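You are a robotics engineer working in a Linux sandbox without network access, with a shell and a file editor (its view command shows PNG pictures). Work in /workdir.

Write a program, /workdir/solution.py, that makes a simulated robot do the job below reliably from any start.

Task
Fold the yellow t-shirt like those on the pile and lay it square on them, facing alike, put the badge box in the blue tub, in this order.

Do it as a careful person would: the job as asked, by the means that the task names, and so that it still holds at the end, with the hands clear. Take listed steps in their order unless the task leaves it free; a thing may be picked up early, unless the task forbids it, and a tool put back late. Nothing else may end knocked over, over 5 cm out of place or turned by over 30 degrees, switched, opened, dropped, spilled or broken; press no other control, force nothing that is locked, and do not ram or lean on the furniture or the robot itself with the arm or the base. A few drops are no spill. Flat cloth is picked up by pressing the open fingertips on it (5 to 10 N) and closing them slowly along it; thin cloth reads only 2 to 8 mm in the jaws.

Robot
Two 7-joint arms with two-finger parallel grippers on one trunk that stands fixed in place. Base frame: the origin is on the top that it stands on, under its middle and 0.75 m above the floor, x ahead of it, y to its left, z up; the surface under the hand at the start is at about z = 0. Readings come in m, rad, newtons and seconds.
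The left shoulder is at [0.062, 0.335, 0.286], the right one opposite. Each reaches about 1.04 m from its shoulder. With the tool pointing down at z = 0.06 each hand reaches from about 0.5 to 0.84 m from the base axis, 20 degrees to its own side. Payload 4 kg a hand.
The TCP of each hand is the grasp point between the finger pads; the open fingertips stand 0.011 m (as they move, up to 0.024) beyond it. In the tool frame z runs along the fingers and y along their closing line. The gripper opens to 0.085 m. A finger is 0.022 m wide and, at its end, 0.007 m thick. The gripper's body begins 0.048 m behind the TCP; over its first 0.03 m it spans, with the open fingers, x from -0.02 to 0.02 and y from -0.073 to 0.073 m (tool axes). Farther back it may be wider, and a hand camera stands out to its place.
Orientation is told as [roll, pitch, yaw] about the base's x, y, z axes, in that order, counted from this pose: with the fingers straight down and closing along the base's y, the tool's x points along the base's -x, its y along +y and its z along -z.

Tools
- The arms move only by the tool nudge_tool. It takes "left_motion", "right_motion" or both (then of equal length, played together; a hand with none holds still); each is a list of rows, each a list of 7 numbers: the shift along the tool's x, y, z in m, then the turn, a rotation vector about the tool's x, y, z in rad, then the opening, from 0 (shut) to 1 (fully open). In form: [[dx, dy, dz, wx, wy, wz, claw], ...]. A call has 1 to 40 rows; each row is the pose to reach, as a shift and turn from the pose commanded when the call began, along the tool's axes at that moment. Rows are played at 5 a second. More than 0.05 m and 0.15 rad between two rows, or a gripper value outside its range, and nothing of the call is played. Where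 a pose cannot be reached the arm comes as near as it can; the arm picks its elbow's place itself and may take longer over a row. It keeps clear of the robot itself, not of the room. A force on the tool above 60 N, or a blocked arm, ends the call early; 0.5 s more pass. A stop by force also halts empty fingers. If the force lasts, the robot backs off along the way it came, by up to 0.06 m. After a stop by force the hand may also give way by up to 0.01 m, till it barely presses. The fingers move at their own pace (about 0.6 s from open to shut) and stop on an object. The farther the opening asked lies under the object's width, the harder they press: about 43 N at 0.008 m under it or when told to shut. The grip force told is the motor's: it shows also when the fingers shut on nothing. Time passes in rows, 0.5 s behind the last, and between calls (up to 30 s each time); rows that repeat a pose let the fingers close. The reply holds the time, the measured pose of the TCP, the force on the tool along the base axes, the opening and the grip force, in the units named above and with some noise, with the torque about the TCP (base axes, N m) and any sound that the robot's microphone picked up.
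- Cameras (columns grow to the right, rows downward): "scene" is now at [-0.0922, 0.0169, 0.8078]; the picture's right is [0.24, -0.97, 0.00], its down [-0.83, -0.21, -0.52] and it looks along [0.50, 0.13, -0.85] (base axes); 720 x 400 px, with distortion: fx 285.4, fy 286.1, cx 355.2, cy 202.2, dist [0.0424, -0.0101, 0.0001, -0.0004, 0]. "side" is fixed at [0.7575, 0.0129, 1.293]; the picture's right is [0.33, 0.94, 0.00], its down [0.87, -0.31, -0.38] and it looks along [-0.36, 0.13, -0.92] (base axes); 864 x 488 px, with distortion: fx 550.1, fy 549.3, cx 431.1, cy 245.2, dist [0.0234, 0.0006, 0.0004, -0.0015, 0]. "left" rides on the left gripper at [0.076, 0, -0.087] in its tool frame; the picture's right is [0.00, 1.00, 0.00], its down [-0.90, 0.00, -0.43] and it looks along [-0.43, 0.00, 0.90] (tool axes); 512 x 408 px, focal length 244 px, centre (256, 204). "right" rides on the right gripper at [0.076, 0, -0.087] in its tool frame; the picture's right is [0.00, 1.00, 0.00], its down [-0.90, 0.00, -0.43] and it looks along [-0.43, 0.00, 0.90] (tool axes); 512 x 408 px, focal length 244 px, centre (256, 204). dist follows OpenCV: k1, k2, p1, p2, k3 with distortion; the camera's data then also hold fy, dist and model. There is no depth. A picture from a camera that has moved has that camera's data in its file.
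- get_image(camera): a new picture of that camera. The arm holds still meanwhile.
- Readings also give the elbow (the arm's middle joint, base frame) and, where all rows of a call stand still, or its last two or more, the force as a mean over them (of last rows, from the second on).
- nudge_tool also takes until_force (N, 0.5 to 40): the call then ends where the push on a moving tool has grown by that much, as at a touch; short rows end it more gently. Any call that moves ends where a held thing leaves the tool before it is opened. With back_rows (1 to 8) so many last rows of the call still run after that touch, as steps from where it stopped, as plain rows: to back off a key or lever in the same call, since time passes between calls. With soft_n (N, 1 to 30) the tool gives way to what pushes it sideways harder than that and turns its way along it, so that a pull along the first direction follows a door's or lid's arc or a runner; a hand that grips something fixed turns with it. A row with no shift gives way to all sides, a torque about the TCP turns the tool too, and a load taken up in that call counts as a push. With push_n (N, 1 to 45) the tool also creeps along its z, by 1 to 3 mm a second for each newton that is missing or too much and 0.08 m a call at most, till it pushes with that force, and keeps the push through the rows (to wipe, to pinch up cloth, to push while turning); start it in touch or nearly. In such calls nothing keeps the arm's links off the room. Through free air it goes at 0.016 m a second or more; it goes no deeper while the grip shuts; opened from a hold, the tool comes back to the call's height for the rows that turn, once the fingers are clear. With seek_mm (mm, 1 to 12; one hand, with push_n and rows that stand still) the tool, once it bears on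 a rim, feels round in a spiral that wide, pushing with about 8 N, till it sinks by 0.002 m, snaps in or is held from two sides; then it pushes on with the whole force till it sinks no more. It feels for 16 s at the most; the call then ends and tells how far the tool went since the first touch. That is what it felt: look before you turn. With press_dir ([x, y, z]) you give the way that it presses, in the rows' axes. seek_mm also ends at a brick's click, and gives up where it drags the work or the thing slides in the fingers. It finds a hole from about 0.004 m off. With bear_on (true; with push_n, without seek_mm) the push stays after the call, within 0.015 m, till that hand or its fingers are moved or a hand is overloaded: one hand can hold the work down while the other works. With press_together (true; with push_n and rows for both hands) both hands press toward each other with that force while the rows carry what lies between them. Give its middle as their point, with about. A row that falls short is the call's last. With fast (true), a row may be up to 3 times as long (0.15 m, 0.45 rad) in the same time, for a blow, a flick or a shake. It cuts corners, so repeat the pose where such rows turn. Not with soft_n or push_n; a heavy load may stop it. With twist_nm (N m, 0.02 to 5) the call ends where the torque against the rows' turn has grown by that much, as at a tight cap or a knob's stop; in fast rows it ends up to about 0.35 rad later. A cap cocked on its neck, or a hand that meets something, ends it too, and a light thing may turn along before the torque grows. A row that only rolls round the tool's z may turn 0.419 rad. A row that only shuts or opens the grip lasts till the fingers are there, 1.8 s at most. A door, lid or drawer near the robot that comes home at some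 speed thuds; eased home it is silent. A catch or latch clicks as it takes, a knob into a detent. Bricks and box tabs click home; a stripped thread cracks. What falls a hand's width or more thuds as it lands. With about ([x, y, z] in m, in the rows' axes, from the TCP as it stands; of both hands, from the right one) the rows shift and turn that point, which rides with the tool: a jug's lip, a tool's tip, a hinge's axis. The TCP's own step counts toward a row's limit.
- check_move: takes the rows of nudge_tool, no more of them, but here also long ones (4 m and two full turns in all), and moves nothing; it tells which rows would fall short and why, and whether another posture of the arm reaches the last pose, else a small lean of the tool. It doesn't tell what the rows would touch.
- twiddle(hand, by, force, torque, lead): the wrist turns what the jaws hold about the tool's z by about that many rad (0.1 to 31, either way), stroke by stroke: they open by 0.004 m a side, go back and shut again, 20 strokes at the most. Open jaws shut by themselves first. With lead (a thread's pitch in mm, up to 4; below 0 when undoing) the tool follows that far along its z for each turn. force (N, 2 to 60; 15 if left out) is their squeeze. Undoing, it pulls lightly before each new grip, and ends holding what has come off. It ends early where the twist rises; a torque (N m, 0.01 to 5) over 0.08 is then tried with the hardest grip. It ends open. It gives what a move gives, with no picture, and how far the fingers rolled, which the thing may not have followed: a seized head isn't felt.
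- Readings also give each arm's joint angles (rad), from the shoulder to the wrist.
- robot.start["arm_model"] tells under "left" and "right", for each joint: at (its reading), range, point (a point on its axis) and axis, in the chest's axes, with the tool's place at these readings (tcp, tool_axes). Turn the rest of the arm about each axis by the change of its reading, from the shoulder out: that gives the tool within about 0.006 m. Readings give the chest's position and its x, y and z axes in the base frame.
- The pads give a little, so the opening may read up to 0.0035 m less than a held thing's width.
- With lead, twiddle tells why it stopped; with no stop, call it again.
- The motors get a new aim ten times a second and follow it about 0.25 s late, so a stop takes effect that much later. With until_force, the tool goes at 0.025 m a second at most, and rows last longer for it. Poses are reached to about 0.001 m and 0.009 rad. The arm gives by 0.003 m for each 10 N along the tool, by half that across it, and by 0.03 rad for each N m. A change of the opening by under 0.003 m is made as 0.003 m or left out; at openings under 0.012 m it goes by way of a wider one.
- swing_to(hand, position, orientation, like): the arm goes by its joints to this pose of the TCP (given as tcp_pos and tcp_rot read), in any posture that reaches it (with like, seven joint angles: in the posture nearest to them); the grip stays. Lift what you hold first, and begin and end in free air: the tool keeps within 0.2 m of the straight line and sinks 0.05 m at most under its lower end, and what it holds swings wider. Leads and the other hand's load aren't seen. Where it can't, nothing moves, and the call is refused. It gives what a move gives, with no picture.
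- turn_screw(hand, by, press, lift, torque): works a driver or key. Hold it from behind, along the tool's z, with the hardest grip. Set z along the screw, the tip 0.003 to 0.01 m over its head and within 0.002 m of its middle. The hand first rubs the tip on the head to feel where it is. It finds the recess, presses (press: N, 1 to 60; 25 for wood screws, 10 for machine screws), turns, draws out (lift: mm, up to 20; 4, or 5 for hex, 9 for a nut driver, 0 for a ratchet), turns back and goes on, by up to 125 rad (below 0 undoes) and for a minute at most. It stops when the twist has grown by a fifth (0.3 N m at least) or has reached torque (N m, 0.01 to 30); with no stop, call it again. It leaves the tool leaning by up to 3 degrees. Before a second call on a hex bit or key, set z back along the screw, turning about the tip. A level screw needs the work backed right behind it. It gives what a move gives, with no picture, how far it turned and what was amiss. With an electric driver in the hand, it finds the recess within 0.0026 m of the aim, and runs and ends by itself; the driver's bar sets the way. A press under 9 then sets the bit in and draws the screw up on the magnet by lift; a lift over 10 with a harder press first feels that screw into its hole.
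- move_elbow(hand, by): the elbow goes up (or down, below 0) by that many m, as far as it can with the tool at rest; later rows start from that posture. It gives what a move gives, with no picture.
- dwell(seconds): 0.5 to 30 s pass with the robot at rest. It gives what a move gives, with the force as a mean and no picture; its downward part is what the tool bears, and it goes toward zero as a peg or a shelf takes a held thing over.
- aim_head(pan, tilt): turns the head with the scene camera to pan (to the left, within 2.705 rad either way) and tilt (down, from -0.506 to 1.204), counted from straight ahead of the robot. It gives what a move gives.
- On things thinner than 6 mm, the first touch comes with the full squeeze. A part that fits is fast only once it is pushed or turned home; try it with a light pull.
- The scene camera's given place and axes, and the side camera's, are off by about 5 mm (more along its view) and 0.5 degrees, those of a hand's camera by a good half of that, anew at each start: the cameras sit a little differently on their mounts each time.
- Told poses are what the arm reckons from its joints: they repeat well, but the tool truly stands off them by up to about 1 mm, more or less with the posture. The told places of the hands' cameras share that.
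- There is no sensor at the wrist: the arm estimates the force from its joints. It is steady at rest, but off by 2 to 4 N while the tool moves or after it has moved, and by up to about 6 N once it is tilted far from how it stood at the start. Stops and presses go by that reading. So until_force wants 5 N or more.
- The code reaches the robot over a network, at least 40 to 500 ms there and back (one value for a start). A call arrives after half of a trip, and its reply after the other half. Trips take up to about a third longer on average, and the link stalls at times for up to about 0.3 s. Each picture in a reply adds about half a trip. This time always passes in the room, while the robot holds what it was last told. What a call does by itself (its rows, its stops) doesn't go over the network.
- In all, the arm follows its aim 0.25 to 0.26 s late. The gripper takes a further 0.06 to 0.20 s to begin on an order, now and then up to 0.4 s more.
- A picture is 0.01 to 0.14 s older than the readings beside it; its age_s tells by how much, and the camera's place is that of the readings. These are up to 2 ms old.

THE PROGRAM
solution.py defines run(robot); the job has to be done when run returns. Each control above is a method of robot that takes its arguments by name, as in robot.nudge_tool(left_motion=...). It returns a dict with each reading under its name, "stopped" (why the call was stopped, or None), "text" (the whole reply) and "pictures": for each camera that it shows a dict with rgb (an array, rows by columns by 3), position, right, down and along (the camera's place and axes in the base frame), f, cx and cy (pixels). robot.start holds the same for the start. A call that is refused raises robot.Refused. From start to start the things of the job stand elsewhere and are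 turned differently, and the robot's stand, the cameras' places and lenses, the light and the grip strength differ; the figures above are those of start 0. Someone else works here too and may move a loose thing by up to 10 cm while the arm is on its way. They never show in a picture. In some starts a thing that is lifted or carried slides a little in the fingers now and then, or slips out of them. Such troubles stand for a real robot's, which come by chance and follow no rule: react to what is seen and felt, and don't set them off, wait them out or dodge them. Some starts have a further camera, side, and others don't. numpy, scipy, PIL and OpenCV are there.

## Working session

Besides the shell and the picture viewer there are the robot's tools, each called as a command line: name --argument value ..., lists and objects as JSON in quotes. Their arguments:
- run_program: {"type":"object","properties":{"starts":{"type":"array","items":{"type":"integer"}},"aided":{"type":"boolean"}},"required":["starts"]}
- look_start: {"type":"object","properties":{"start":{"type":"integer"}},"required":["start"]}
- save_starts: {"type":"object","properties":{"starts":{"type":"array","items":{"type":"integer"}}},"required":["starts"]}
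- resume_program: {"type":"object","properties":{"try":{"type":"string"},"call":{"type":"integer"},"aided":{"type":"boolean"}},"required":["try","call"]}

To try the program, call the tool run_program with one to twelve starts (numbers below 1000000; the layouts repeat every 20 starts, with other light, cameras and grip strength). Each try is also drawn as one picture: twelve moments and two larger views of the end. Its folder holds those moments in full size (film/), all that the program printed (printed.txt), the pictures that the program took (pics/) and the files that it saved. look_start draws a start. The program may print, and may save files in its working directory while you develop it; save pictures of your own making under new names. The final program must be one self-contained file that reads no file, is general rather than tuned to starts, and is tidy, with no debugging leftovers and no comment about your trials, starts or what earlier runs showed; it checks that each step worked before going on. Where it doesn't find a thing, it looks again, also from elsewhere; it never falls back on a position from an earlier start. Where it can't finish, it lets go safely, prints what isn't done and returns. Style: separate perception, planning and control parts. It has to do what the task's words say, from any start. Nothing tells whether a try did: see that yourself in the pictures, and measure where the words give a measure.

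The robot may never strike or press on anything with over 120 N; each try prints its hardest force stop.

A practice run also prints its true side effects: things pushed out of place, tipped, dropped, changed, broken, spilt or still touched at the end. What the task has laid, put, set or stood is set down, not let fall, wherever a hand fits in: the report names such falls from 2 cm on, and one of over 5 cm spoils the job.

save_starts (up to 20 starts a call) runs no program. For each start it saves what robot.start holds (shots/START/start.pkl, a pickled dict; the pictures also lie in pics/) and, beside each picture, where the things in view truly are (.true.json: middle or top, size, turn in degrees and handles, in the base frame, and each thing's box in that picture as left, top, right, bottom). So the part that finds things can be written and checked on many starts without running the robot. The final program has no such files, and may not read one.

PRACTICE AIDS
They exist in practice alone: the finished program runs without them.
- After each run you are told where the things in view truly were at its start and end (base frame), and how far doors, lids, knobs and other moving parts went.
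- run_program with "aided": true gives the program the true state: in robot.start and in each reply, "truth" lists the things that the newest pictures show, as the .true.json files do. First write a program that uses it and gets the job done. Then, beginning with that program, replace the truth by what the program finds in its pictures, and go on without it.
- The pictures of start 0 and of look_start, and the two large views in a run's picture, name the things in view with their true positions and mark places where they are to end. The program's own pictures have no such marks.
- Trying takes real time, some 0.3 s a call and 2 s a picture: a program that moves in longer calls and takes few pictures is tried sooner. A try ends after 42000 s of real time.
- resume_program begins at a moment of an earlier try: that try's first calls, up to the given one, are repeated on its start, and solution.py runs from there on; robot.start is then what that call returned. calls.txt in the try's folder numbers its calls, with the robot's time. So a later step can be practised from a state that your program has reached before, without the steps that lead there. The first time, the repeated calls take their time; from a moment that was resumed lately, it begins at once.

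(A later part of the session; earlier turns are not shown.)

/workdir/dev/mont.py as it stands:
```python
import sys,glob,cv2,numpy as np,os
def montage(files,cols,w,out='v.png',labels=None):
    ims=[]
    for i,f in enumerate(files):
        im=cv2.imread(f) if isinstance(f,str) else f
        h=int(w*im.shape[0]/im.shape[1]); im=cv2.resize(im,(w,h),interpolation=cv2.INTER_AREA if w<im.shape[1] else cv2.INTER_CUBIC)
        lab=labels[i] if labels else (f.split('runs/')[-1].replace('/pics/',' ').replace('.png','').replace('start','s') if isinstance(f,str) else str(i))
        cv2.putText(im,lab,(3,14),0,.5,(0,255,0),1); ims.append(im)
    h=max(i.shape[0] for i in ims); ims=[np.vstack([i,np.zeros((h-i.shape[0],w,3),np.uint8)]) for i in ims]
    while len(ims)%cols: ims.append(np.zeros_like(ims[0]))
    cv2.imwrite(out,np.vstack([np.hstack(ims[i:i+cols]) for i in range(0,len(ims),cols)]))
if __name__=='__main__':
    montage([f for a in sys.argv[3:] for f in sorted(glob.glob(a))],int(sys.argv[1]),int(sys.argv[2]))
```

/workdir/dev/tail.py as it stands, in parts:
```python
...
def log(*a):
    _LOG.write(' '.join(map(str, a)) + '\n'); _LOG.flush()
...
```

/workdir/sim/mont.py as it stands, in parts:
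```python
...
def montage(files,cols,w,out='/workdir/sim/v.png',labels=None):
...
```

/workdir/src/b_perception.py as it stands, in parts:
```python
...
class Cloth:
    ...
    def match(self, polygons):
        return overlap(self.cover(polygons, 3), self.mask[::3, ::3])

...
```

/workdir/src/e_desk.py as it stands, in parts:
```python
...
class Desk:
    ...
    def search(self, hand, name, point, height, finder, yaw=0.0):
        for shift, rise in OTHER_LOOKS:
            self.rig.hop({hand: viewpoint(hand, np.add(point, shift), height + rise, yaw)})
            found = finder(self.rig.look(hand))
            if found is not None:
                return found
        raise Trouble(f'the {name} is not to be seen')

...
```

```bash
cd /workdir; cat runs/006_start0/log.txt | cut -c1-200
```

```text
LANE 0 Thu Dec 31 21:24:05 2026
> [0] survey
   [1] swing_to   t=7.5 dt=7.5 real=24 21:24 
        r [ 0.43  -0.19   0.444] F[0.5 0.  1. ] w=0.0852 g=0.1 q[ 0.4  0.2  0.1  1.2 -0.   1.7  0. ]
   [2] swing_to   t=15.9 dt=8.4 real=37 21:25 
        l [0.588 0.61  0.384] F[ 1.  -2.8  0.8] w=0.0852 g=0.0 q[-0.4  0.7  0.2  0.6 -0.1  1.8  0. ]
   [3] aim_head   t=17.3 dt=1.4 real=6 21:25 
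> [3] find_tub
   [4] nudge_tool 2 {'fast': True} t=18.5 dt=1.2 real=6 21:25 
        l [0.589 0.609 0.384] F[-0.4 -1.1 -0.5] w=0.0852 g=0.0 q[-0.6  0.7 -0.3  0.6  0.2  1.8  0.4]
   [5] get_image  {'camera': 'left'} t=18.5 dt=0.0 real=3 21:25 
   [6] nudge_tool 3 {'fast': True} t=21.1 dt=2.6 real=8 21:25 
        l [0.636 0.695 0.225] F[-0.7 -0.9 -1.4] w=0.0852 g=0.0 q[-0.6  1.  -0.2  0.6  0.2  1.5  0.5]
   [7] get_image  {'camera': 'left'} t=21.1 dt=0.0 real=3 21:25 
< [7] t=21.1 find_tub B([0.656 0.706] 89 [0.15  0.11  0.035])
> [7] find_box
   [8] nudge_tool 3 {'fast': True} t=24.0 dt=2.9 real=12 21:25 
        l [0.589 0.61  0.383] F[ 0.7 -2.7 -0.7] w=0.0852 g=0.0 q[-0.6  0.7 -0.2  0.6  0.2  1.8  0.4]
   [9] get_image  {'camera': 'left'} t=24.0 dt=0.0 real=2 21:25 
   [10] nudge_tool 3 {'fast': True} t=26.7 dt=2.7 real=10 21:25 
        l [0.656 0.549 0.225] F[-0.9 -1.8 -2.6] w=0.0852 g=0.0 q[-0.4  0.9 -0.3  0.8  0.2  1.5  0.3]
   [11] get_image  {'camera': 'left'} t=26.7 dt=0.0 real=3 21:25 
< [11] t=26.7 find_box B([0.668 0.549] 84 [0.075 0.05  0.03 ])
> [11] find_tray
   [12] nudge_tool 1  t=28.9 dt=2.2 real=8 21:26 
        l [0.658 0.548 0.244] F[-0.5  0.2 -0.4] w=0.0852 g=0.0 q[-0.4  0.9 -0.2  0.7  0.2  1.6  0.3]
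   [13] get_image  {'camera': 'left'} t=28.9 dt=0.0 real=2 21:26 
< [13] t=28.9 find_tray B([0.667 0.549] 78 [0.105 0.085 0.009])
> [13] find_pile
   [14] nudge_tool 6 {'fast': True} t=31.7 dt=2.8 real=11 21:26 
        l [0.379 0.74  0.424] F[-0.1 -1.1 -0.7] w=0.0852 g=0.2 q[-0.9  0.5  0.1  0.8 -0.1  1.8 -0.6]
   [15] get_image  {'camera': 'left'} t=31.7 dt=0.0 real=4 21:26 
< [15] t=31.7 find_pile B([0.38  0.731] 3 [0.367 0.29  0.04 ])
   [16] nudge_tool 7 {'fast': True} t=34.5 dt=2.8 real=12 21:26 
        l [0.381 0.73  0.103] F[-1.3 -3.5  3. ] w=0.0 g=34.2 q[-1.3  0.8 -0.7  1.5  0.6  1.   0.5]
   [17] nudge_tool 14 {'until_force': 6} t=37.2 dt=2.7 real=19 21:26 STOP stopped in row 10 (left hand): the force on the tool changed by as much as was asked; the commanded pose now lies on the row's
        l [0.381 0.731 0.066] F[-1.2 -3.4  4.7] w=0.0 g=32.3 q[-1.3  0.9 -0.6  1.6  0.6  0.9  0.4]
> [17] find_pile
   [18] nudge_tool 7 {'fast': True} t=39.6 dt=2.4 real=17 21:27 
        l [0.368 0.74  0.423] F[-0.5 -0.6 -1.7] w=0.0847 g=0.0 q[-0.9  0.5  0.1  0.9 -0.1  1.8 -0.6]
   [19] get_image  {'camera': 'left'} t=39.6 dt=0.0 real=2 21:27 
< [19] t=39.6 find_pile B([0.379 0.731] 3 [0.365 0.288 0.042])
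< [19] t=39.6 survey None
> [19] slide_basket
> [19] find_basket
   [20] nudge_tool 2 {'fast': True} t=41.3 dt=1.7 real=5 21:27 
        r [ 0.43  -0.2    0.444] F[-0.3 -1.   2.1] w=0.0852 g=0.0 q[ 0.4  0.2  0.1  1.2 -0.   1.7 -0.3]
   [21] get_image  {'camera': 'right'} t=41.3 dt=0.0 real=2 21:27 
< [21] t=41.3 find_basket B([ 0.405 -0.126] 0 [0.31 0.24 0.06])
   [22] nudge_tool 8 {'fast': True} t=44.6 dt=3.3 real=14 21:27 
        r [0.404 0.029 0.107] F[-0.8 -1.5 -0.8] w=0.0852 g=0.0 q[ 0.6  0.7 -0.3  1.6  0.2  0.9  0.6]
   [23] nudge_tool 16 {'until_force': 8} t=48.6 dt=4.0 real=19 21:27 
        r [0.404 0.029 0.027] F[ 1.  -1.9  0.1] w=0.0852 g=0.1 q[ 0.7  0.8 -0.2  1.7  0.2  0.7  0.6]
   [24] nudge_tool 19 {'fast': True} t=53.2 dt=4.6 real=239 21:31 
        r [ 0.405 -0.23   0.208] F[ 2.4 -2.2  0.8] w=0.0852 g=0.1 q[-0.1  0.3 -0.4  1.9  0.1  1.   1.2]
> [24] find_basket
   [25] nudge_tool 6 {'fast': True} t=55.2 dt=2.0 real=91 21:33 
        r [ 0.435 -0.375  0.445] F[-0.8  0.2 -1.5] w=0.0852 g=0.1 q[-0.2  0.2 -0.1  1.2  0.   1.7  0.1]
   [26] get_image  {'camera': 'right'} t=55.2 dt=0.0 real=4 21:33 
< [26] t=55.2 find_basket B([ 0.408 -0.369] 0 [0.31 0.24 0.06])
< [26] t=55.2 slide_basket None
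> [26] next_step
   [27] nudge_tool 8 {'fast': True} t=59.0 dt=3.8 real=21 21:33 
        l [0.428 0.34  0.443] F[-0.5 -0.6  0.3] w=0.0847 g=0.1 q[-0.2  0.1 -0.2  1.3  0.   1.7 -1.6]
        r [ 0.43  -0.119  0.444] F[ 1.  -1.2 -0.6] w=0.0852 g=0.0 q[ 1.   0.3  0.9  1.1 -0.3  1.8 -1.9]
   [28] get_image  {'camera': 'left'} t=59.0 dt=0.0 real=4 21:33 
   [29] get_image  {'camera': 'right'} t=59.0 dt=0.0 real=4 21:33 
   [30] get_image  {'camera': 'scene'} t=59.0 dt=0.0 real=4 21:34 
< [30] t=59.0 assess (heap,None)
> [30] pick_up
   [31] nudge_tool 8 {'fast': True} t=64.6 dt=5.6 real=24 21:34 
        l [0.503 0.302 0.35 ] F[-2.6  2.   1. ] w=0.0847 g=0.1 q[-0.6  0.6  0.1  2.  -1.4  1.8 -0.5]
        r [ 0.455 -0.439  0.355] F[ 0.1 -0.3  2.3] w=0.0852 g=0.1 q[-0.5  0.3 -0.3  1.4  0.1  1.5 -0.1]
   [32] get_image  {'camera': 'right'} t=64.6 dt=0.0 real=3 21:34 
   [33] nudge_tool 7 {'fast': True} t=69.3 dt=4.7 real=412 21:41 
        r [ 0.388 -0.356  0.109] F[ 1.2 -1.3  2.6] w=0.0067 g=27.0 q[-0.3  0.4 -0.3  2.2  0.2  0.6 -0.2]
< [33] t=69.3 pick_up right
> [33] take_corners
   [34] nudge_tool 20 {'fast': True} t=74.1 dt=4.8 real=547 21:50 
        r [ 0.586 -0.096  0.854] F[0.7 1.6 0.4] w=0.0065 g=25.3 q[-0.2  0.2 -0.5  0.6 -0.5  1.1  0.5]
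> [34] take_tip
> [34] find_tip
   [35] get_image  {'camera': 'scene'} t=74.1 dt=0.0 real=48 21:51 
   [36] get_image  {'camera': 'left'} t=74.1 dt=0.0 real=80 21:52 
< [36] t=74.1 hanging_tip [ 0.609 -0.14   0.301]
   [37] get_image  {'camera': 'scene'} t=74.1 dt=0.0 real=72 21:53 
   [38] get_image  {'camera': 'left'} t=74.1 dt=0.0 real=81 21:55 
< [38] t=74.1 hanging_tip [ 0.606 -0.143  0.301]
< [38] t=74.1 find_tip [ 0.608 -0.141  0.301]
   [39] nudge_tool 9 {'fast': True} t=80.3 dt=6.2 real=801 22:08 
        l [ 0.604 -0.138  0.302] F[-1.9  2.2 -1.1] w=0.0024 g=42.7 q[ 0.3  0.8 -0.2  1.8 -2.3  1.1 -0.2]
< [39] t=80.3 take_tip None
   [40] get_image  {'camera': 'scene'} t=80.3 dt=0.0 real=35 22:09 
> [40] hand_over
   [41] nudge_tool 20 {'fast': True} t=85.5 dt=5.2 real=632 22:19 
        l [0.581 0.098 0.966] F[-2.3  2.  -2.6] w=0.0024 g=42.8 q[ 0.1  0.2  0.1  0.6 -1.1  0.9  0.7]
        r [ 0.591 -0.046  0.455] F[-1.2  1.   0.7] w=0.0053 g=42.7 q[-0.5  0.5 -0.7  1.9 -1.8  0.9 -0.7]
   [42] nudge_tool 8 {'fast': True} t=89.5 dt=4.0 real=422 22:26 
        r [ 0.519 -0.097  0.26 ] F[-0.6  1.4 -1.2] w=0.0852 g=0.0 q[-0.3  0.8 -0.3  2.2 -1.8  1.4 -0. ]
< [42] t=89.5 hand_over None
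> [42] take_tip
> [42] find_tip
   [43] get_image  {'camera': 'scene'} t=89.5 dt=0.0 real=26 22:27 
   [44] get_image  {'camera': 'right'} t=89.5 dt=0.0 real=32 22:27 
< [44] t=89.5 hanging_tip [0.647 0.037 0.223]
   [45] get_image  {'camera': 'scene'} t=89.5 dt=0.0 real=36 22:28 
   [46] get_image  {'camera': 'right'} t=89.5 dt=0.0 real=39 22:28 
< [46] t=89.5 hanging_tip [0.625 0.097 0.226]
   [47] get_image  {'camera': 'scene'} t=89.5 dt=0.0 real=38 22:29 
   [48] get_image  {'camera': 'right'} t=89.5 dt=0.0 real=38 22:30 
< [48] t=89.5 hanging_tip [0.673 0.157 0.241]
   [49] get_image  {'camera': 'scene'} t=89.5 dt=0.0 real=33 22:30 
   [50] get_image  {'camera': 'right'} t=89.5 dt=0.0 real=32 22:31 
< [50] t=89.5 hanging_tip [0.655 0.144 0.234]
   [51] get_image  {'camera': 'scene'} t=89.5 dt=0.0 real=32 22:31 
   [52] get_image  {'camera': 'right'} t=89.5 dt=0.0 real=33 22:32 
< [52] t=89.5 hanging_tip [0.655 0.153 0.235]
< [52] t=89.5 find_tip [0.655 0.148 0.234]
   [53] nudge_tool 7 {'fast': True} t=101.7 dt=12.2 real=977 22:48 
        r [0.654 0.145 0.234] F[1.5 2.2 1.6] w=0.0041 g=15.2 q[ 0.2  1.1 -0.4  1.6 -2.2  1.  -0.1]
< [53] t=101.7 take_tip None
   [54] get_image  {'camera': 'scene'} t=101.7 dt=0.0 real=30 22:49 
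   [55] nudge_tool 16 {'fast': True} t=107.5 dt=5.8 real=708 23:00 
        l [0.684 0.523 0.569] F[-0.9 -3.2  0.4] w=0.0024 g=42.5 q[-0.   0.5  0.7  0.6 -0.5  1.4 -1.1]
        r [ 0.688 -0.218  0.569] F[-1.1  2.1  0.1] w=0.0029 g=10.3 q[ 0.3  0.5  0.4  0.6 -0.3  1.5 -1.7]
< [55] t=107.5 take_corners None
   [56] get_image  {'camera': 'side'} t=107.5 dt=0.0 real=34 23:01 
> [56] take_side
   [57] nudge_tool 15 {'fast': True} t=112.0 dt=4.5 real=508 23:09 
        l [0.216 0.528 0.037] F[ 1.3 -1.5 -0.4] w=0.0024 g=42.7 q[-0.6  0.6  0.5  2.4 -0.6  0.5 -0. ]
        r [ 0.221 -0.212  0.039] F[-1.  -0.4  2.2] w=0.0029 g=10.0 q[ 0.8  0.6  0.2  2.4 -0.2  0.6 -2. ]
   [58] get_image  {'camera': 'scene'} t=112.0 dt=0.0 real=56 23:10 
< [58] t=112.0 find_doubled_shirt (0.841,left,42.566,P([ 0.498 -0.096] 43),P([-0.068 -0.096] -43))
   [59] nudge_tool 5  t=114.9 dt=2.9 real=373 23:17 
        r [ 0.221 -0.211  0.148] F[2.  1.3 1.9] w=0.0403 g=0.1 q[ 0.9  0.3  0.3  2.2 -0.1  1.  -2.1]
   [60] nudge_tool 9 {'fast': True} t=118.0 dt=3.1 real=367 23:23 
        r [0.545 0.143 0.323] F[ 1.1 -1.7  1.5] w=0.0852 g=0.0 q[ 0.6  0.9 -0.8  0.5  0.7  1.6 -0.2]
   [61] get_image  {'camera': 'right'} t=118.0 dt=0.0 real=24 23:23 
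> [61] pinch
   [62] nudge_tool 7 {'fast': True} t=120.7 dt=2.7 real=185 23:26 
        r [0.581 0.147 0.024] F[ 1.8 -1.  -0.1] w=0.0499 g=0.1 q[ 0.7  1.3 -0.1  0.6  0.1  1.3 -1. ]
   [63] nudge_tool 6 {'push_n': 8.0} t=128.7 dt=8.0 real=897 23:41 
        r [0.582 0.149 0.026] F[-1.8 -1.7  8. ] w=0.0043 g=6.4 q[ 0.7  1.3 -0.1  0.6  0.1  1.3 -1. ]
< [63] t=128.7 pinch None
< [63] t=128.7 take_side (,left)
   [64] get_image  {'camera': 'side'} t=128.7 dt=0.0 real=72 23:42 
> [64] spread
   [65] nudge_tool 24 {'fast': True} t=135.6 dt=6.9 real=859 23:57 
        l [0.769 0.4   0.644] F[-1.4 -2.3  0.9] w=0.0024 g=42.8 q[ 0.2  0.5  0.7  0.6 -0.5  1.2 -1.3]
        r [ 0.792 -0.131  0.636] F[-1.7  0.4  0.8] w=0.0041 g=5.1 q[ 0.3  0.5  0.1  0.6 -0.1  1.  -1.2]
   [66] get_image  {'camera': 'scene'} t=135.6 dt=0.0 real=26 23:57 
   [67] nudge_tool 5 {'until_force': 6} t=137.9 dt=2.3 real=149 00:00 
        l [0.768 0.423 0.643] F[ 0.6 -3.3 -0.1] w=0.0024 g=43.1 q[ 0.1  0.5  0.7  0.6 -0.5  1.2 -1.3]
        r [ 0.789 -0.154  0.643] F[0.  1.4 0.2] w=0.0041 g=5.6 q[ 0.3  0.5  0.1  0.6 -0.   1.  -1.2]
   [68] nudge_tool 17 {'fast': True} t=142.3 dt=4.4 real=322 00:05 
        l [0.211 0.429 0.035] F[-0.6 -3.8  1.1] w=0.0024 g=42.7 q[-0.2  0.7  0.5  2.4 -0.5  0.7 -0.5]
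        r [ 0.227 -0.144  0.034] F[0.8 1.2 2.5] w=0.0041 g=5.1 q[ 0.8  0.5 -0.   2.4  0.   0.4 -1.8]
   [69] nudge_tool 5  t=144.5 dt=2.2 real=152 00:07 
        l [0.211 0.43  0.144] F[-1.8 -2.6 -1.8] w=0.0403 g=0.0 q[ 0.   0.3  0.8  2.3 -0.2  1.  -0.7]
        r [ 0.227 -0.145  0.144] F[ 0.8 -1.2  0.8] w=0.0401 g=0.0 q[ 0.8  0.2 -0.   2.2  0.   0.8 -1.8]
< [69] t=144.5 spread None
   [70] get_image  {'camera': 'side'} t=144.5 dt=0.0 real=21 00:08 
< [70] t=144.5 next_step False
> [70] next_step
   [71] nudge_tool 5 {'fast': True} t=147.1 dt=2.6 real=48 00:09 
        l [0.433 0.34  0.443] F[-2.8  1.  -2. ] w=0.0847 g=0.0 q[ 0.5  0.2  0.6  1.3 -0.1  1.7 -1.4]
        r [ 0.43  -0.122  0.444] F[ 1.3 -0.9  2.3] w=0.0847 g=0.0 q[ 0.6  0.3  0.2  1.1 -0.   1.8 -2. ]
   [72] get_image  {'camera': 'left'} t=147.1 dt=0.0 real=3 00:09 
   [73] get_image  {'camera': 'right'} t=147.1 dt=0.0 real=4 00:09 
   [74] get_image  {'camera': 'scene'} t=147.1 dt=0.0 real=4 00:09 
  fit 0.36 match 0.70 W([ 0.389 -0.204] -5 1.07) area 0.237 print True
  fit 0.68 match 0.92 W([ 0.403 -0.208] 3 0.74) area 0.237 print True
< [74] t=147.1 assess (flat,W([ 0.403 -0.208] 3 0.74))
> [74] fold_in_half
> [74] pinch
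   [75] nudge_tool 11 {'fast': True} t=151.9 dt=4.8 real=59 00:10 
        l [0.6   0.094 0.025] F[-1.2 -0.6 -1. ] w=0.0504 g=0.1 q[ 0.5  1.   0.2  1.3 -0.2  0.9 -0.4]
        r [0.201 0.076 0.026] F[-0.2 -1.   2.7] w=0.0504 g=0.0 q[ 1.1  0.7 -0.2  1.9  0.2  0.5 -1.4]
   [76] nudge_tool 6 {'push_n': 8.0} t=159.7 dt=7.8 real=804 00:23 
        l [0.602 0.094 0.026] F[-0.2 -1.3  7.9] w=0.0048 g=12.7 q[ 0.5  1.   0.2  1.3 -0.2  0.9 -0.4]
        r [0.202 0.076 0.028] F[ 1.3 -1.5  7.7] w=0.0043 g=43.0 q[ 1.1  0.7 -0.2  1.9  0.2  0.5 -1.4]
< [76] t=159.7 pinch None
STOPPED Fri Jan  1 00:23:41 2027
END 159.7 Fri Jan  1 00:23:41 2027
```

```bash
cd /workdir; for i in 1 2 3 4 5 6 7 8 9 10 11; do echo "=== $i"; grep -v "^   \|^>\|find_box\|find_tub\|find_pile\|survey\|find_basket" runs/006_start$i/log.txt | cut -c1-130 | sed 's/hanging_tip/ht/' | awk '/ ht /{printf "%s ", substr($0,index($0,"ht")+2); next} {print}' ; done | cut -c1-330
```

```text
=== 1
LANE 1 Thu Dec 31 21:24:07 2026
< [13] t=24.6 find_tray B([0.655 0.506] 74 [0.105 0.085 0.009])
< [21] t=38.5 find_tray B([0.656 0.507] 74 [0.105 0.085 0.009])
< [31] t=56.4 find_tray B([0.659 0.551] 82 [0.105 0.085 0.009])
< [31] t=56.4 slide_tray None
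< [38] t=73.7 slide_basket None
< [42] t=77.9 assess (heap,None)
< [45] t=87.1 pick_up right
 [ 0.585 -0.139  0.278]  [ 0.608 -0.133  0.278]  [ 0.601 -0.131  0.278] < [52] t=91.9 find_tip [ 0.604 -0.132  0.278]
< [53] t=97.4 take_tip None
< [56] t=105.8 hand_over None
 [0.649 0.064 0.211]  [0.599 0.051 0.187]  [0.592 0.038 0.182]  [0.589 0.058 0.188]  [0.593 0.062 0.19 ] < [68] t=107.9 find_tip [0.591 0.06  0.189]
< [69] t=113.2 take_tip None
< [71] t=118.9 take_corners None
< [74] t=124.1 find_doubled_shirt (0.869,left,37.792,P([ 0.448 -0.108] 38),P([-0.018 -0.108] -38))
< [79] t=141.3 pinch None
< [79] t=141.3 take_side (,left)
< [85] t=158.0 spread None
< [86] t=158.0 next_step False
  fit 0.37 match 0.76 W([ 0.373 -0.207] -13 1.03) area 0.148 print True
  fit 0.68 match 0.53 W([ 0.387 -0.21 ] 2 0.84) area 0.148 print True
< [90] t=160.5 assess (heap,None)
< [94] t=171.3 pinch None
< [94] t=171.3 pick_up right
STOPPED Fri Jan  1 00:20:05 2027
END 176.0 Fri Jan  1 00:20:05 2027
=== 2
LANE 2 Thu Dec 31 21:24:04 2026
< [13] t=28.9 find_tray B([0.675 0.514] 2 [0.105 0.085 0.009])
< [21] t=43.4 find_tray B([0.676 0.514] 2 [0.105 0.085 0.009])
< [31] t=59.0 find_tray B([0.673 0.555] 6 [0.105 0.085 0.009])
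< [31] t=59.0 slide_tray None
< [38] t=75.2 slide_basket None
< [42] t=79.0 assess (heap,None)
< [45] t=90.5 pick_up right
 [ 0.578 -0.103  0.274]  [ 0.576 -0.104  0.274] < [52] t=98.0 find_tip [ 0.577 -0.103  0.274]
< [53] t=107.5 take_tip None
< [56] t=117.3 hand_over None
 [0.604 0.128 0.226]  [0.579 0.148 0.24 ]  [0.624 0.109 0.238]  [0.609 0.08  0.227]  [0.623 0.107 0.237]  [0.607 0.079 0.226]  [0.608 0.078 0.226] < [72] t=119.7 find_tip [0.608 0.079 0.226]
< [73] t=130.4 take_tip None
< [75] t=135.9 take_corners None
< [78] t=140.5 find_doubled_shirt (0.891,left,36.963,P([ 0.437 -0.131] 37),P([-0.007 -0.131] -37))
< [83] t=157.4 pinch None
< [83] t=157.4 take_side (,left)
STOPPED Fri Jan  1 00:19:23 2027
END 170.6 Fri Jan  1 00:19:23 2027
=== 3
LANE 3 Thu Dec 31 21:23:08 2026
< [13] t=27.2 find_tray B([0.627 0.465] -18 [0.105 0.085 0.009])
< [21] t=43.6 find_tray B([0.628 0.465] -18 [0.105 0.085 0.009])
< [31] t=61.6 find_tray B([0.653 0.534] -14 [0.105 0.085 0.009])
< [31] t=61.6 slide_tray None
< [38] t=78.6 slide_basket None
< [42] t=82.6 assess (heap,None)
< [45] t=94.7 pick_up right
 [ 0.58  -0.124  0.275]  [ 0.58  -0.124  0.275] < [52] t=103.0 find_tip [ 0.58  -0.124  0.275]
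< [53] t=110.2 take_tip None
< [56] t=119.7 hand_over None
 [0.576 0.175 0.243]  [0.582 0.177 0.244] < [62] t=122.1 find_tip [0.579 0.176 0.244]
< [63] t=127.9 take_tip None
< [65] t=133.8 take_corners None
< [68] t=138.6 find_doubled_shirt (0.638,left,35.558,P([ 0.423 -0.145] 35),P([ 0.004 -0.144] -36))
< [68] t=138.6 take_side TROUBLE the shirt is not held by a hem corner
< [68] t=138.6 next_step TROUBLE the shirt is not held by a hem corner
PRINT Trying again: the shirt is not held by a hem corner.
PUT DOWN
ENOUGH
< [75] t=152.2 slide_board None
< [78] t=157.6 slide_basket TROUBLE an arm did not get to its place
PRINT Trying again: an arm did not get to its place.
< [82] t=164.0 slide_board None
< [85] t=169.0 slide_basket TROUBLE an arm did not get to its place
PRINT Trying again: an arm did not get to its place.
< [89] t=176.5 slide_board None
< [92] t=181.4 slide_basket TROUBLE an arm did not get to its place
PRINT Giving up: an arm did not get to its place. Not done: put the moved things back, put the badge box in the tub, take the hand
END 183.7 Thu Dec 31 23:51:49 2026
=== 4
LANE 4 Thu Dec 31 21:23:04 2026
< [13] t=24.6 find_tray B([0.663 0.52 ] 62 [0.105 0.085 0.009])
< [21] t=37.9 find_tray B([0.663 0.521] 62 [0.105 0.085 0.009])
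< [31] t=53.5 find_tray B([0.671 0.545] 70 [0.105 0.085 0.009])
< [31] t=53.5 slide_tray None
< [38] t=67.9 slide_basket None
< [42] t=71.2 assess (heap,None)
< [45] t=80.5 pick_up right
 [ 0.579 -0.12   0.281]  [ 0.579 -0.12   0.281] < [52] t=88.9 find_tip [ 0.579 -0.12   0.281]
< [53] t=92.7 take_tip None
< [56] t=101.3 hand_over None
 [0.62  0.051 0.218]  [0.663 0.099 0.235]  [0.644 0.052 0.224]  [0.658 0.087 0.231]  [0.661 0.09  0.232] < [68] t=103.0 find_tip [0.659 0.089 0.231]
< [69] t=108.6 take_tip None
< [71] t=113.5 take_corners None
< [74] t=117.6 find_doubled_shirt (0.761,left,34.568,P([ 0.41  -0.143] 35),P([ 0.02  -0.143] -35))
< [79] t=132.7 pinch None
< [79] t=132.7 take_side (,left)
< [85] t=147.0 spread None
< [86] t=147.0 next_step False
  fit 0.36 match 0.73 W([ 0.349 -0.178] -16 1.08) area 0.212 print True
  fit 0.68 match 0.87 W([ 0.387 -0.182] 5 0.65) area 0.212 print True
< [90] t=149.0 assess (open,W([ 0.387 -0.182] 5 0.65))
< [92] t=160.6 pinch None
< [92] t=160.6 take_far_side (,left)
STOPPED Fri Jan  1 00:19:44 2027
END 165.8 Fri Jan  1 00:19:44 2027
=== 5
LANE 5 Thu Dec 31 21:24:08 2026
< [13] t=23.7 find_tray B([0.649 0.482] 62 [0.105 0.085 0.009])
< [21] t=36.7 find_tray B([0.65  0.483] 62 [0.105 0.085 0.009])
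< [31] t=52.2 find_tray B([0.666 0.537] 70 [0.105 0.085 0.009])
< [31] t=52.2 slide_tray None
< [38] t=66.3 slide_basket None
< [42] t=69.4 assess (heap,None)
< [45] t=79.3 pick_up right
 [ 0.6   -0.13   0.294]  [ 0.605 -0.131  0.291] < [52] t=86.5 find_tip [ 0.603 -0.131  0.292]
< [53] t=89.5 take_tip None
< [56] t=98.2 hand_over None
 [0.581 0.039 0.219]  [0.601 0.02  0.192]  [0.607 0.022 0.194] < [64] t=100.3 find_tip [0.604 0.021 0.193]
 [0.623 0.027 0.199]  [0.621 0.026 0.198] < [70] t=104.9 find_tip [0.622 0.026 0.199]
 [0.627 0.028 0.199]  [0.626 0.026 0.199] < [76] t=109.5 find_tip [0.626 0.027 0.199]
< [78] t=114.6 take_tip TROUBLE the end of the hanging shirt cannot be gripped
< [78] t=114.6 take_corners TROUBLE the end of the hanging shirt cannot be gripped
< [78] t=114.6 next_step TROUBLE the end of the hanging shirt cannot be gripped
PRINT Trying again: the end of the hanging shirt cannot be gripped.
PUT DOWN
< [87] t=129.8 assess (heap,None)
< [90] t=136.3 pinch TROUBLE an arm did not get to its place
< [90] t=136.3 pick_up TROUBLE an arm did not get to its place
< [90] t=136.3 next_step TROUBLE an arm did not get to its place
PRINT Trying again: an arm did not get to its place.
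PUT DOWN
PRINT Giving up: an arm did not get to its place. Not done: fold the shirt onto the pile, put the moved things back, put the badge
END 143.1 Thu Dec 31 23:40:26 2026
=== 6
LANE 6 Thu Dec 31 21:24:07 2026
< [13] t=25.0 find_tray B([0.593 0.457] -50 [0.105 0.085 0.009])
< [21] t=37.9 find_tray B([0.592 0.456] -50 [0.105 0.085 0.009])
< [31] t=54.7 find_tray B([0.656 0.552] -42 [0.105 0.085 0.009])
< [31] t=54.7 slide_tray None
< [38] t=69.0 slide_basket None
< [42] t=73.0 assess (heap,None)
< [45] t=82.0 pick_up right
 [ 0.577 -0.105  0.274]  [ 0.574 -0.103  0.273] < [52] t=89.0 find_tip [ 0.575 -0.104  0.274]
< [53] t=93.1 take_tip None
< [56] t=101.5 hand_over None
 [0.635 0.112 0.227]  [0.601 0.029 0.195]  [0.602 0.043 0.203]  [0.606 0.048 0.205] < [66] t=102.6 find_tip [0.604 0.045 0.204]
< [67] t=106.7 take_tip None
< [69] t=111.7 take_corners None
< [72] t=115.7 find_doubled_shirt (0.874,left,36.076,P([ 0.429 -0.12 ] 36),P([ 0.001 -0.12 ] -36))
< [77] t=131.4 pinch None
< [77] t=131.4 take_side (,left)
< [83] t=147.1 spread None
< [84] t=147.1 next_step False
  fit 0.36 match 0.71 W([ 0.338 -0.211] -18 0.97) area 0.200 print True
  fit 0.68 match 0.76 W([ 0.387 -0.21 ] 5 0.76) area 0.200 print True
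< [88] t=149.3 assess (heap,None)
< [92] t=162.8 pinch None
< [92] t=162.8 pick_up right
STOPPED Fri Jan  1 00:17:03 2027
END 168.8 Fri Jan  1 00:17:03 2027
=== 7
LANE 7 Thu Dec 31 21:23:09 2026
< [13] t=27.8 find_tray B([0.65  0.448] 46 [0.105 0.085 0.009])
< [21] t=42.5 find_tray B([0.651 0.449] 46 [0.105 0.085 0.009])
< [31] t=60.3 find_tray B([0.673 0.532] 54 [0.105 0.085 0.009])
< [31] t=60.3 slide_tray None
< [38] t=76.2 slide_basket None
< [42] t=80.6 assess (heap,None)
< [45] t=91.8 pick_up right
 [ 0.598 -0.106  0.279]  [ 0.598 -0.108  0.28 ] < [52] t=99.2 find_tip [ 0.598 -0.107  0.28 ]
< [53] t=104.4 take_tip None
< [56] t=114.2 hand_over None
 [0.606 0.063 0.209]  [0.604 0.07  0.208] < [62] t=116.5 find_tip [0.605 0.066 0.209]
< [63] t=121.3 take_tip None
< [65] t=127.0 take_corners None
< [68] t=131.6 find_doubled_shirt (0.846,left,36.066,P([ 0.427 -0.126] 36),P([ 0.01  -0.128] -36))
< [73] t=144.3 pinch None
< [73] t=144.3 take_side (,left)
< [79] t=160.8 spread None
< [80] t=160.8 next_step False
  fit 0.37 match 0.74 W([ 0.361 -0.207] -13 0.97) area 0.142 print True
  fit 0.68 match 0.52 W([ 0.382 -0.209] 3 0.86) area 0.142 print True
< [84] t=163.5 assess (heap,None)
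< [88] t=175.1 pinch None
< [88] t=175.1 pick_up right
 [ 0.577 -0.014  0.383] STOPPED Fri Jan  1 00:16:11 2027
END 180.0 Fri Jan  1 00:16:11 2027
=== 8
LANE 8 Thu Dec 31 21:23:09 2026
< [13] t=25.7 find_tray B([0.652 0.505] 58 [0.105 0.085 0.009])
< [21] t=39.8 find_tray B([0.653 0.505] 58 [0.105 0.085 0.009])
< [31] t=56.1 find_tray B([0.663 0.519] 66 [0.105 0.085 0.009])
< [31] t=56.1 slide_tray None
< [38] t=71.5 slide_basket None
< [42] t=75.7 assess (heap,None)
< [45] t=85.7 pick_up right
 [ 0.599 -0.12   0.291]  [ 0.599 -0.12   0.291] < [52] t=93.3 find_tip [ 0.599 -0.12   0.291]
< [53] t=98.7 take_tip None
< [56] t=107.2 hand_over None
 [0.643 0.098 0.247]  [0.636 0.1   0.234]  [0.614 0.066 0.223]  [0.631 0.094 0.234]  [0.621 0.074 0.221]  [0.626 0.088 0.234]  [0.625 0.081 0.224] < [72] t=108.7 find_tip [0.625 0.084 0.229]
< [73] t=118.2 take_tip None
< [75] t=123.8 take_corners None
< [78] t=128.3 find_doubled_shirt (0.890,left,35.221,P([ 0.421 -0.14 ] 35),P([ 0.009 -0.14 ] -35))
< [83] t=146.2 pinch None
< [83] t=146.2 take_side (,left)
< [89] t=161.8 spread None
< [90] t=161.8 next_step False
  fit 0.37 match 0.81 W([ 0.292 -0.187] -31 0.88) area 0.151 print False
  fit 0.68 match 0.55 W([ 0.336 -0.191] -1 0.83) area 0.151 print False
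< [94] t=164.6 assess (heap,None)
< [98] t=175.4 pinch None
< [98] t=175.4 pick_up right
STOPPED Fri Jan  1 00:19:32 2027
END 175.4 Fri Jan  1 00:19:32 2027
=== 9
LANE 9 Thu Dec 31 21:23:08 2026
< [13] t=26.1 find_tray B([0.66  0.542] -86 [0.105 0.085 0.009])
< [26] t=50.1 slide_basket None
< [30] t=54.0 assess (heap,None)
< [33] t=63.6 pick_up right
 [ 0.586 -0.114  0.273]  [ 0.585 -0.11   0.272] < [40] t=70.6 find_tip [ 0.586 -0.112  0.273]
< [41] t=75.5 take_tip None
< [44] t=84.0 hand_over None
 [0.602 0.09  0.205]  [0.626 0.037 0.193]  [0.655 0.067 0.205]  [0.621 0.032 0.192]  [0.6   0.023 0.184]  [0.61  0.031 0.19 ] < [58] t=85.3 find_tip [0.605 0.027 0.187]
 [0.623 0.033 0.192]  [0.623 0.029 0.191] < [64] t=92.6 find_tip [0.623 0.031 0.191]
 [0.628 0.033 0.192]  [0.628 0.031 0.191] < [70] t=97.1 find_tip [0.628 0.032 0.192]
< [72] t=102.8 take_tip TROUBLE the end of the hanging shirt cannot be gripped
< [72] t=102.8 take_corners TROUBLE the end of the hanging shirt cannot be gripped
< [72] t=102.8 next_step TROUBLE the end of the hanging shirt cannot be gripped
PRINT Trying again: the end of the hanging shirt cannot be gripped.
PUT DOWN
< [81] t=118.1 assess (heap,None)
< [84] t=124.8 pinch TROUBLE an arm did not get to its place
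< [84] t=124.8 pick_up TROUBLE an arm did not get to its place
< [84] t=124.8 next_step TROUBLE an arm did not get to its place
PRINT Trying again: an arm did not get to its place.
PUT DOWN
PRINT Giving up: an arm did not get to its place. Not done: fold the shirt onto the pile, put the moved things back, put the badge
END 128.0 Thu Dec 31 23:32:25 2026
=== 10
LANE 10 Thu Dec 31 21:24:06 2026
< [15] t=28.9 find_tray B([0.629 0.459] -58 [0.105 0.085 0.009])
< [23] t=43.6 find_tray B([0.63  0.459] -62 [0.105 0.085 0.009])
< [33] t=61.6 find_tray B([0.656 0.521] -54 [0.105 0.085 0.009])
< [33] t=61.6 slide_tray None
< [40] t=78.2 slide_basket None
< [44] t=82.0 assess (heap,None)
< [47] t=92.5 pick_up right
 [ 0.573 -0.088  0.27 ]  [ 0.573 -0.088  0.27 ] < [54] t=100.4 find_tip [ 0.573 -0.088  0.27 ]
< [55] t=107.3 take_tip None
< [58] t=116.7 hand_over None
 [0.618 0.037 0.21 ]  [0.594 0.008 0.192]  [0.599 0.022 0.198]  [0.599 0.014 0.197] < [68] t=119.1 find_tip [0.599 0.018 0.197]
< [69] t=126.3 take_tip None
< [71] t=131.9 take_corners None
< [74] t=136.7 find_doubled_shirt (0.874,left,36.211,P([ 0.429 -0.12 ] 36),P([ 0.001 -0.12 ] -36))
< [79] t=154.3 pinch None
< [79] t=154.3 take_side (,left)
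< [85] t=170.6 spread None
< [86] t=170.6 next_step False
  fit 0.36 match 0.79 W([ 0.333 -0.214] -24 0.96) area 0.148 print True
  fit 0.68 match 0.52 W([ 0.378 -0.218] 2 0.86) area 0.148 print True
< [90] t=173.5 assess (heap,None)
STOPPED Fri Jan  1 00:15:34 2027
END 178.8 Fri Jan  1 00:15:34 2027
=== 11
LANE 11 Thu Dec 31 21:23:09 2026
< [13] t=23.5 find_tray B([0.66  0.512] 18 [0.105 0.085 0.009])
< [21] t=35.8 find_tray B([0.66  0.511] 18 [0.105 0.085 0.009])
< [31] t=49.8 find_tray B([0.656 0.546] 26 [0.105 0.085 0.009])
< [31] t=49.8 slide_tray None
< [43] t=74.8 slide_basket None
< [47] t=78.1 assess (heap,None)
< [50] t=87.0 pick_up right
 [ 0.569 -0.105  0.273]  [ 0.567 -0.106  0.273] < [57] t=95.1 find_tip [ 0.568 -0.106  0.273]
< [58] t=98.6 take_tip None
< [61] t=106.3 hand_over None
 [0.66  0.076 0.218]  [0.624 0.056 0.212]  [0.592 0.038 0.206]  [0.582 0.032 0.207] < [73] t=108.2 find_tip [0.587 0.035 0.206]
< [74] t=112.0 take_tip None
< [76] t=117.2 take_corners None
< [79] t=121.2 find_doubled_shirt (0.872,left,36.810,P([ 0.432 -0.121] 37),P([-0.002 -0.121] -37))
< [84] t=136.3 pinch None
< [84] t=136.3 take_side (,left)
< [90] t=149.9 spread None
< [91] t=149.9 next_step False
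  fit 0.37 match 0.73 W([ 0.294 -0.196] -32 1.15) area 0.124 print True
  fit 0.68 match 0.45 W([ 0.433 -0.213] 4 0.86) area 0.124 print True
< [95] t=151.8 assess (heap,None)
< [99] t=161.5 pinch None
< [99] t=161.5 pick_up right
 [ 0.609 -0.084  0.251]  [ 0.615 -0.081  0.251] < [106] t=168.5 find_tip [ 0.612 -0.082  0.251]
< [107] t=172.4 take_tip None
STOPPED Fri Jan  1 00:18:56 2027
END 172.4 Fri Jan  1 00:18:56 2027
```

View /workdir/runs/006_start0/film.png

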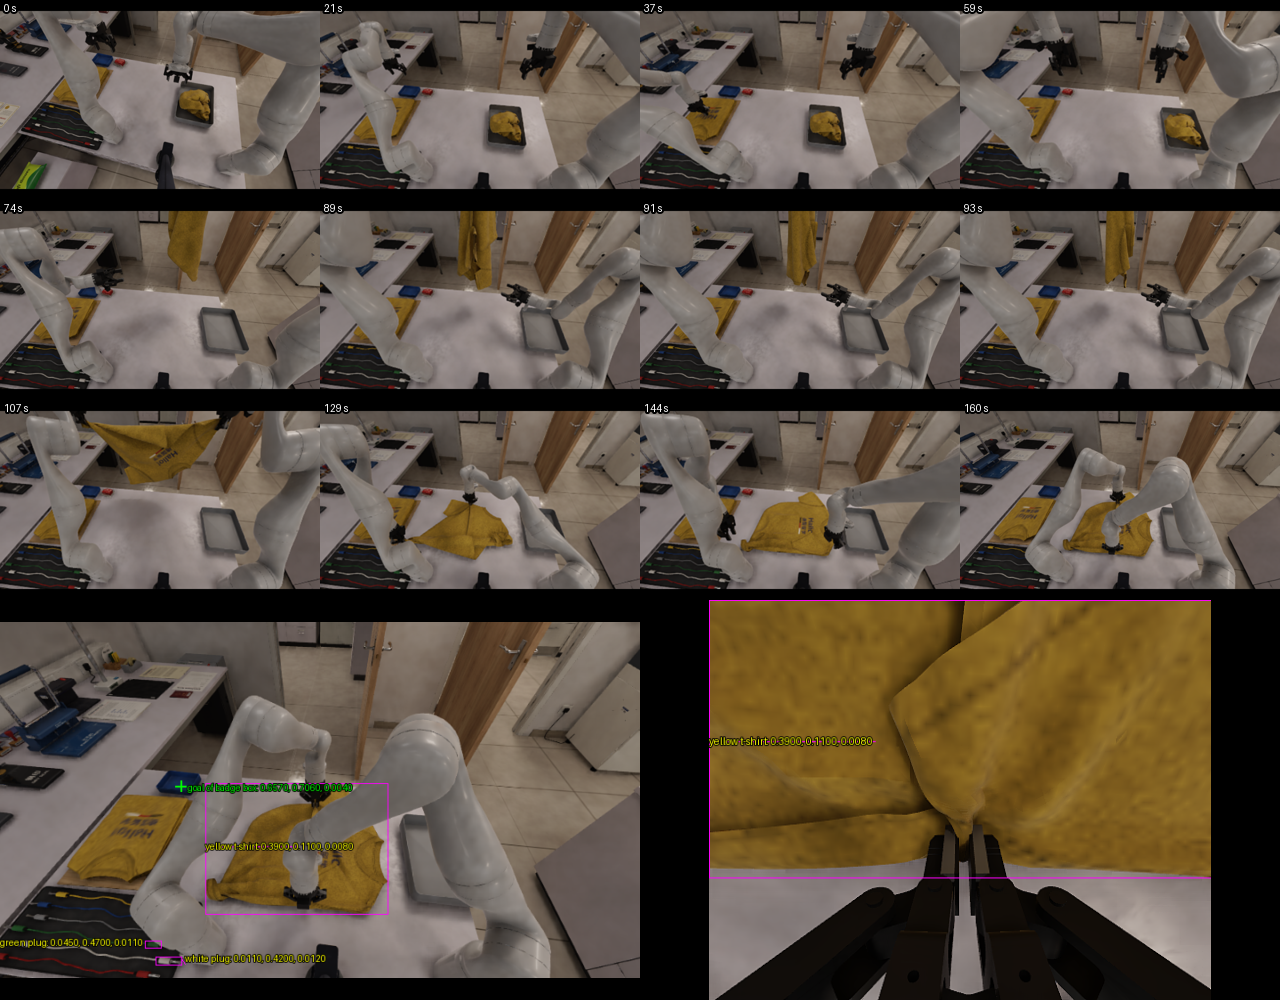

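```bash
cd /workdir; cat sim/mont.py; cat > dev/pick.py <<'E'
"""pick.py RUN COLS W 'spec' ... ; spec = KEY[+k]:camera[:x0,y0,x1,y1]  -> k-th picture of that camera after the log line matching KEY"""
import sys,re,glob,cv2,numpy as np
sys.path.insert(0,'/workdir/sim'); import mont
run,cols,w=sys.argv[1],int(sys.argv[2]),int(sys.argv[3]); ims=[];labels=[]
lanes=None
if '@' in run: run,l=run.split('@'); lanes=[int(x) for x in l.split(',')]
dirs=sorted(glob.glob(f'/workdir/runs/{run}_*start*'),key=lambda d:int(re.findall(r'start(\d+)',d)[-1]))
for d in dirs:
    lane=int(re.findall(r'start(\d+)',d)[-1])
    if lanes and lane not in lanes: continue
    L=open(d+'/log.txt').read().split('\n')
    for spec in sys.argv[4:]:
        p=spec.split(':'); m=re.match(r'(.*?)(?:#(\d+))?([+-]\d+)?$',p[0]); key,occ,k=m[1],int(m[2] or 0),int(m[3] or 0)
        hit=[l for l in L if re.search(key,l) and re.search(r'\[(\d+)\]',l)]
        im=None
        if len(hit)>occ:
            n=int(re.search(r'\[(\d+)\]',hit[occ])[1]); fs=sorted(glob.glob(f'{d}/pics/*_{p[1]}.png')); ns=[int(f.split('/')[-1].split('_')[0]) for f in fs]
            i=sum(x<=n for x in ns)+k
            if 0<=i<len(fs):
                im=cv2.imread(fs[i]); lab=f'{lane}:{ns[i]}'
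                if len(p)>2: x0,y0,x1,y1=map(int,p[2].split(',')); im=im[y0:y1,x0:x1]
        if im is not None: ims.append(im); labels.append(lab)
        elif len(sys.argv)>5: ims.append(np.zeros((10,20,3),np.uint8)); labels.append(str(lane))
mont.montage(ims,cols,w,labels=labels)
E
ls runs/006_start0/pics | grep png | tr '\n' ' '; python dev/pick.py 006 4 480 '> .*take_side:scene:150,100,600,390'
```

```text
import sys,glob,cv2,numpy as np,os
def montage(files,cols,w,out='/workdir/sim/v.png',labels=None):
    ims=[]
    for i,f in enumerate(files):
        im=cv2.imread(f) if isinstance(f,str) else f
        h=int(w*im.shape[0]/im.shape[1]); im=cv2.resize(im,(w,h),interpolation=cv2.INTER_AREA if w<im.shape[1] else cv2.INTER_CUBIC)
        lab=labels[i] if labels else (f.split('runs/')[-1].replace('/pics/',' ').replace('.png','').replace('start','s') if isinstance(f,str) else str(i))
        cv2.putText(im,lab,(3,14),0,.5,(0,255,0),1); ims.append(im)
    h=max(i.shape[0] for i in ims); ims=[np.vstack([i,np.zeros((h-i.shape[0],w,3),np.uint8)]) for i in ims]
    while len(ims)%cols: ims.append(np.zeros_like(ims[0]))
    cv2.imwrite(out,np.vstack([np.hstack(ims[i:i+cols]) for i in range(0,len(ims),cols)]))
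if __name__=='__main__':
    montage([f for a in sys.argv[3:] for f in sorted(glob.glob(a))],int(sys.argv[1]),int(sys.argv[2]))
000_left.png 000_right.png 000_scene.png 000_side.png 007_left.png 010_left.png 012_left.png 015_left.png 017_left.png 020_left.png 025_left.png 027_right.png 034_right.png 037_left.png 038_right.png 039_scene.png 041_right.png 045_scene.png 046_left.png 047_scene.png 048_left.png 050_scene.png 054_scene.png 055_right.png 056_scene.png 057_right.png 058_scene.png 059_right.png 060_scene.png 061_right.png 062_scene.png 063_right.png 066_scene.png 069_side.png 071_scene.png 074_right.png 079_side.png 082_scene.png 087_side.png 089_left.png 090_right.png 091_scene.png 
```

View /workdir/sim/v.png

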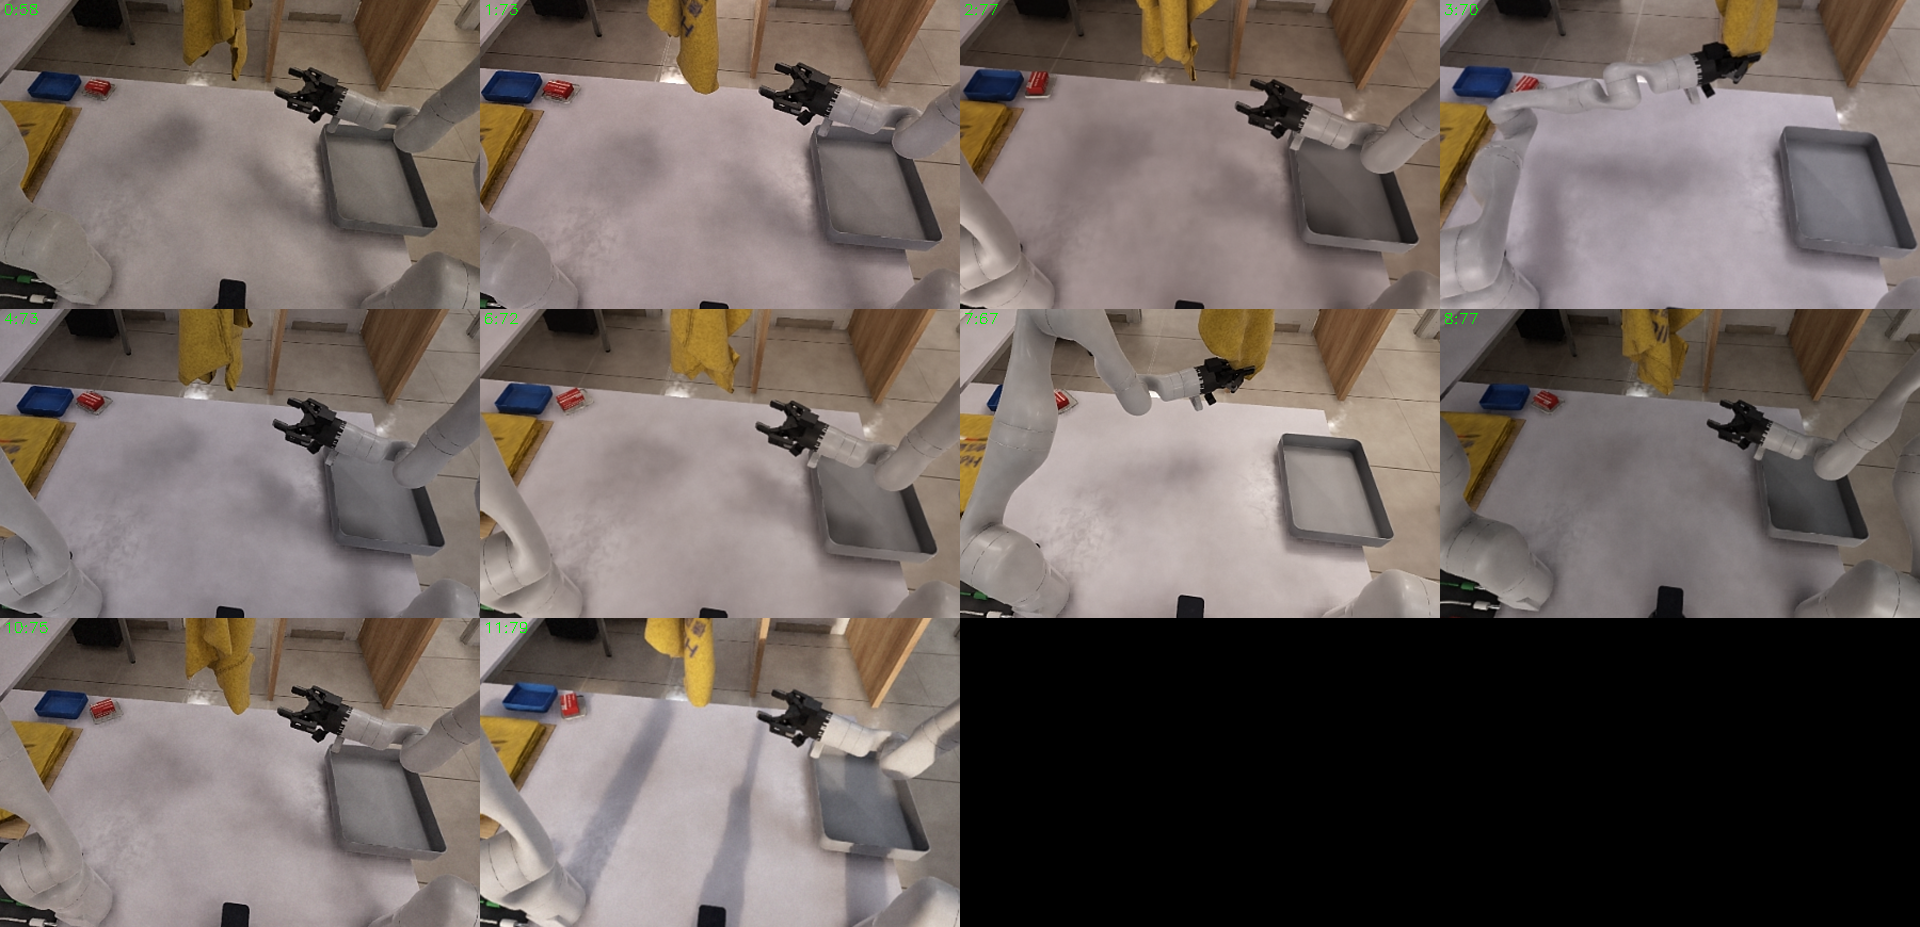

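```bash
cd /workdir; python3 - <<'E'
s=open('dev/pick.py').read()
s=s.replace("ns=[int(f.split('/')[-1].split('_')[0]) for f in fs]","ns=[0]+[int(re.search(r'\\[(\\d+)\\]',l)[1]) for l in L if 'get_image' in l and p[1] in l]")
open('dev/pick.py','w').write(s)
E
python dev/pick.py 006 4 480 '> .*take_side:scene:150,100,600,390'
```

```text
(no output)
```

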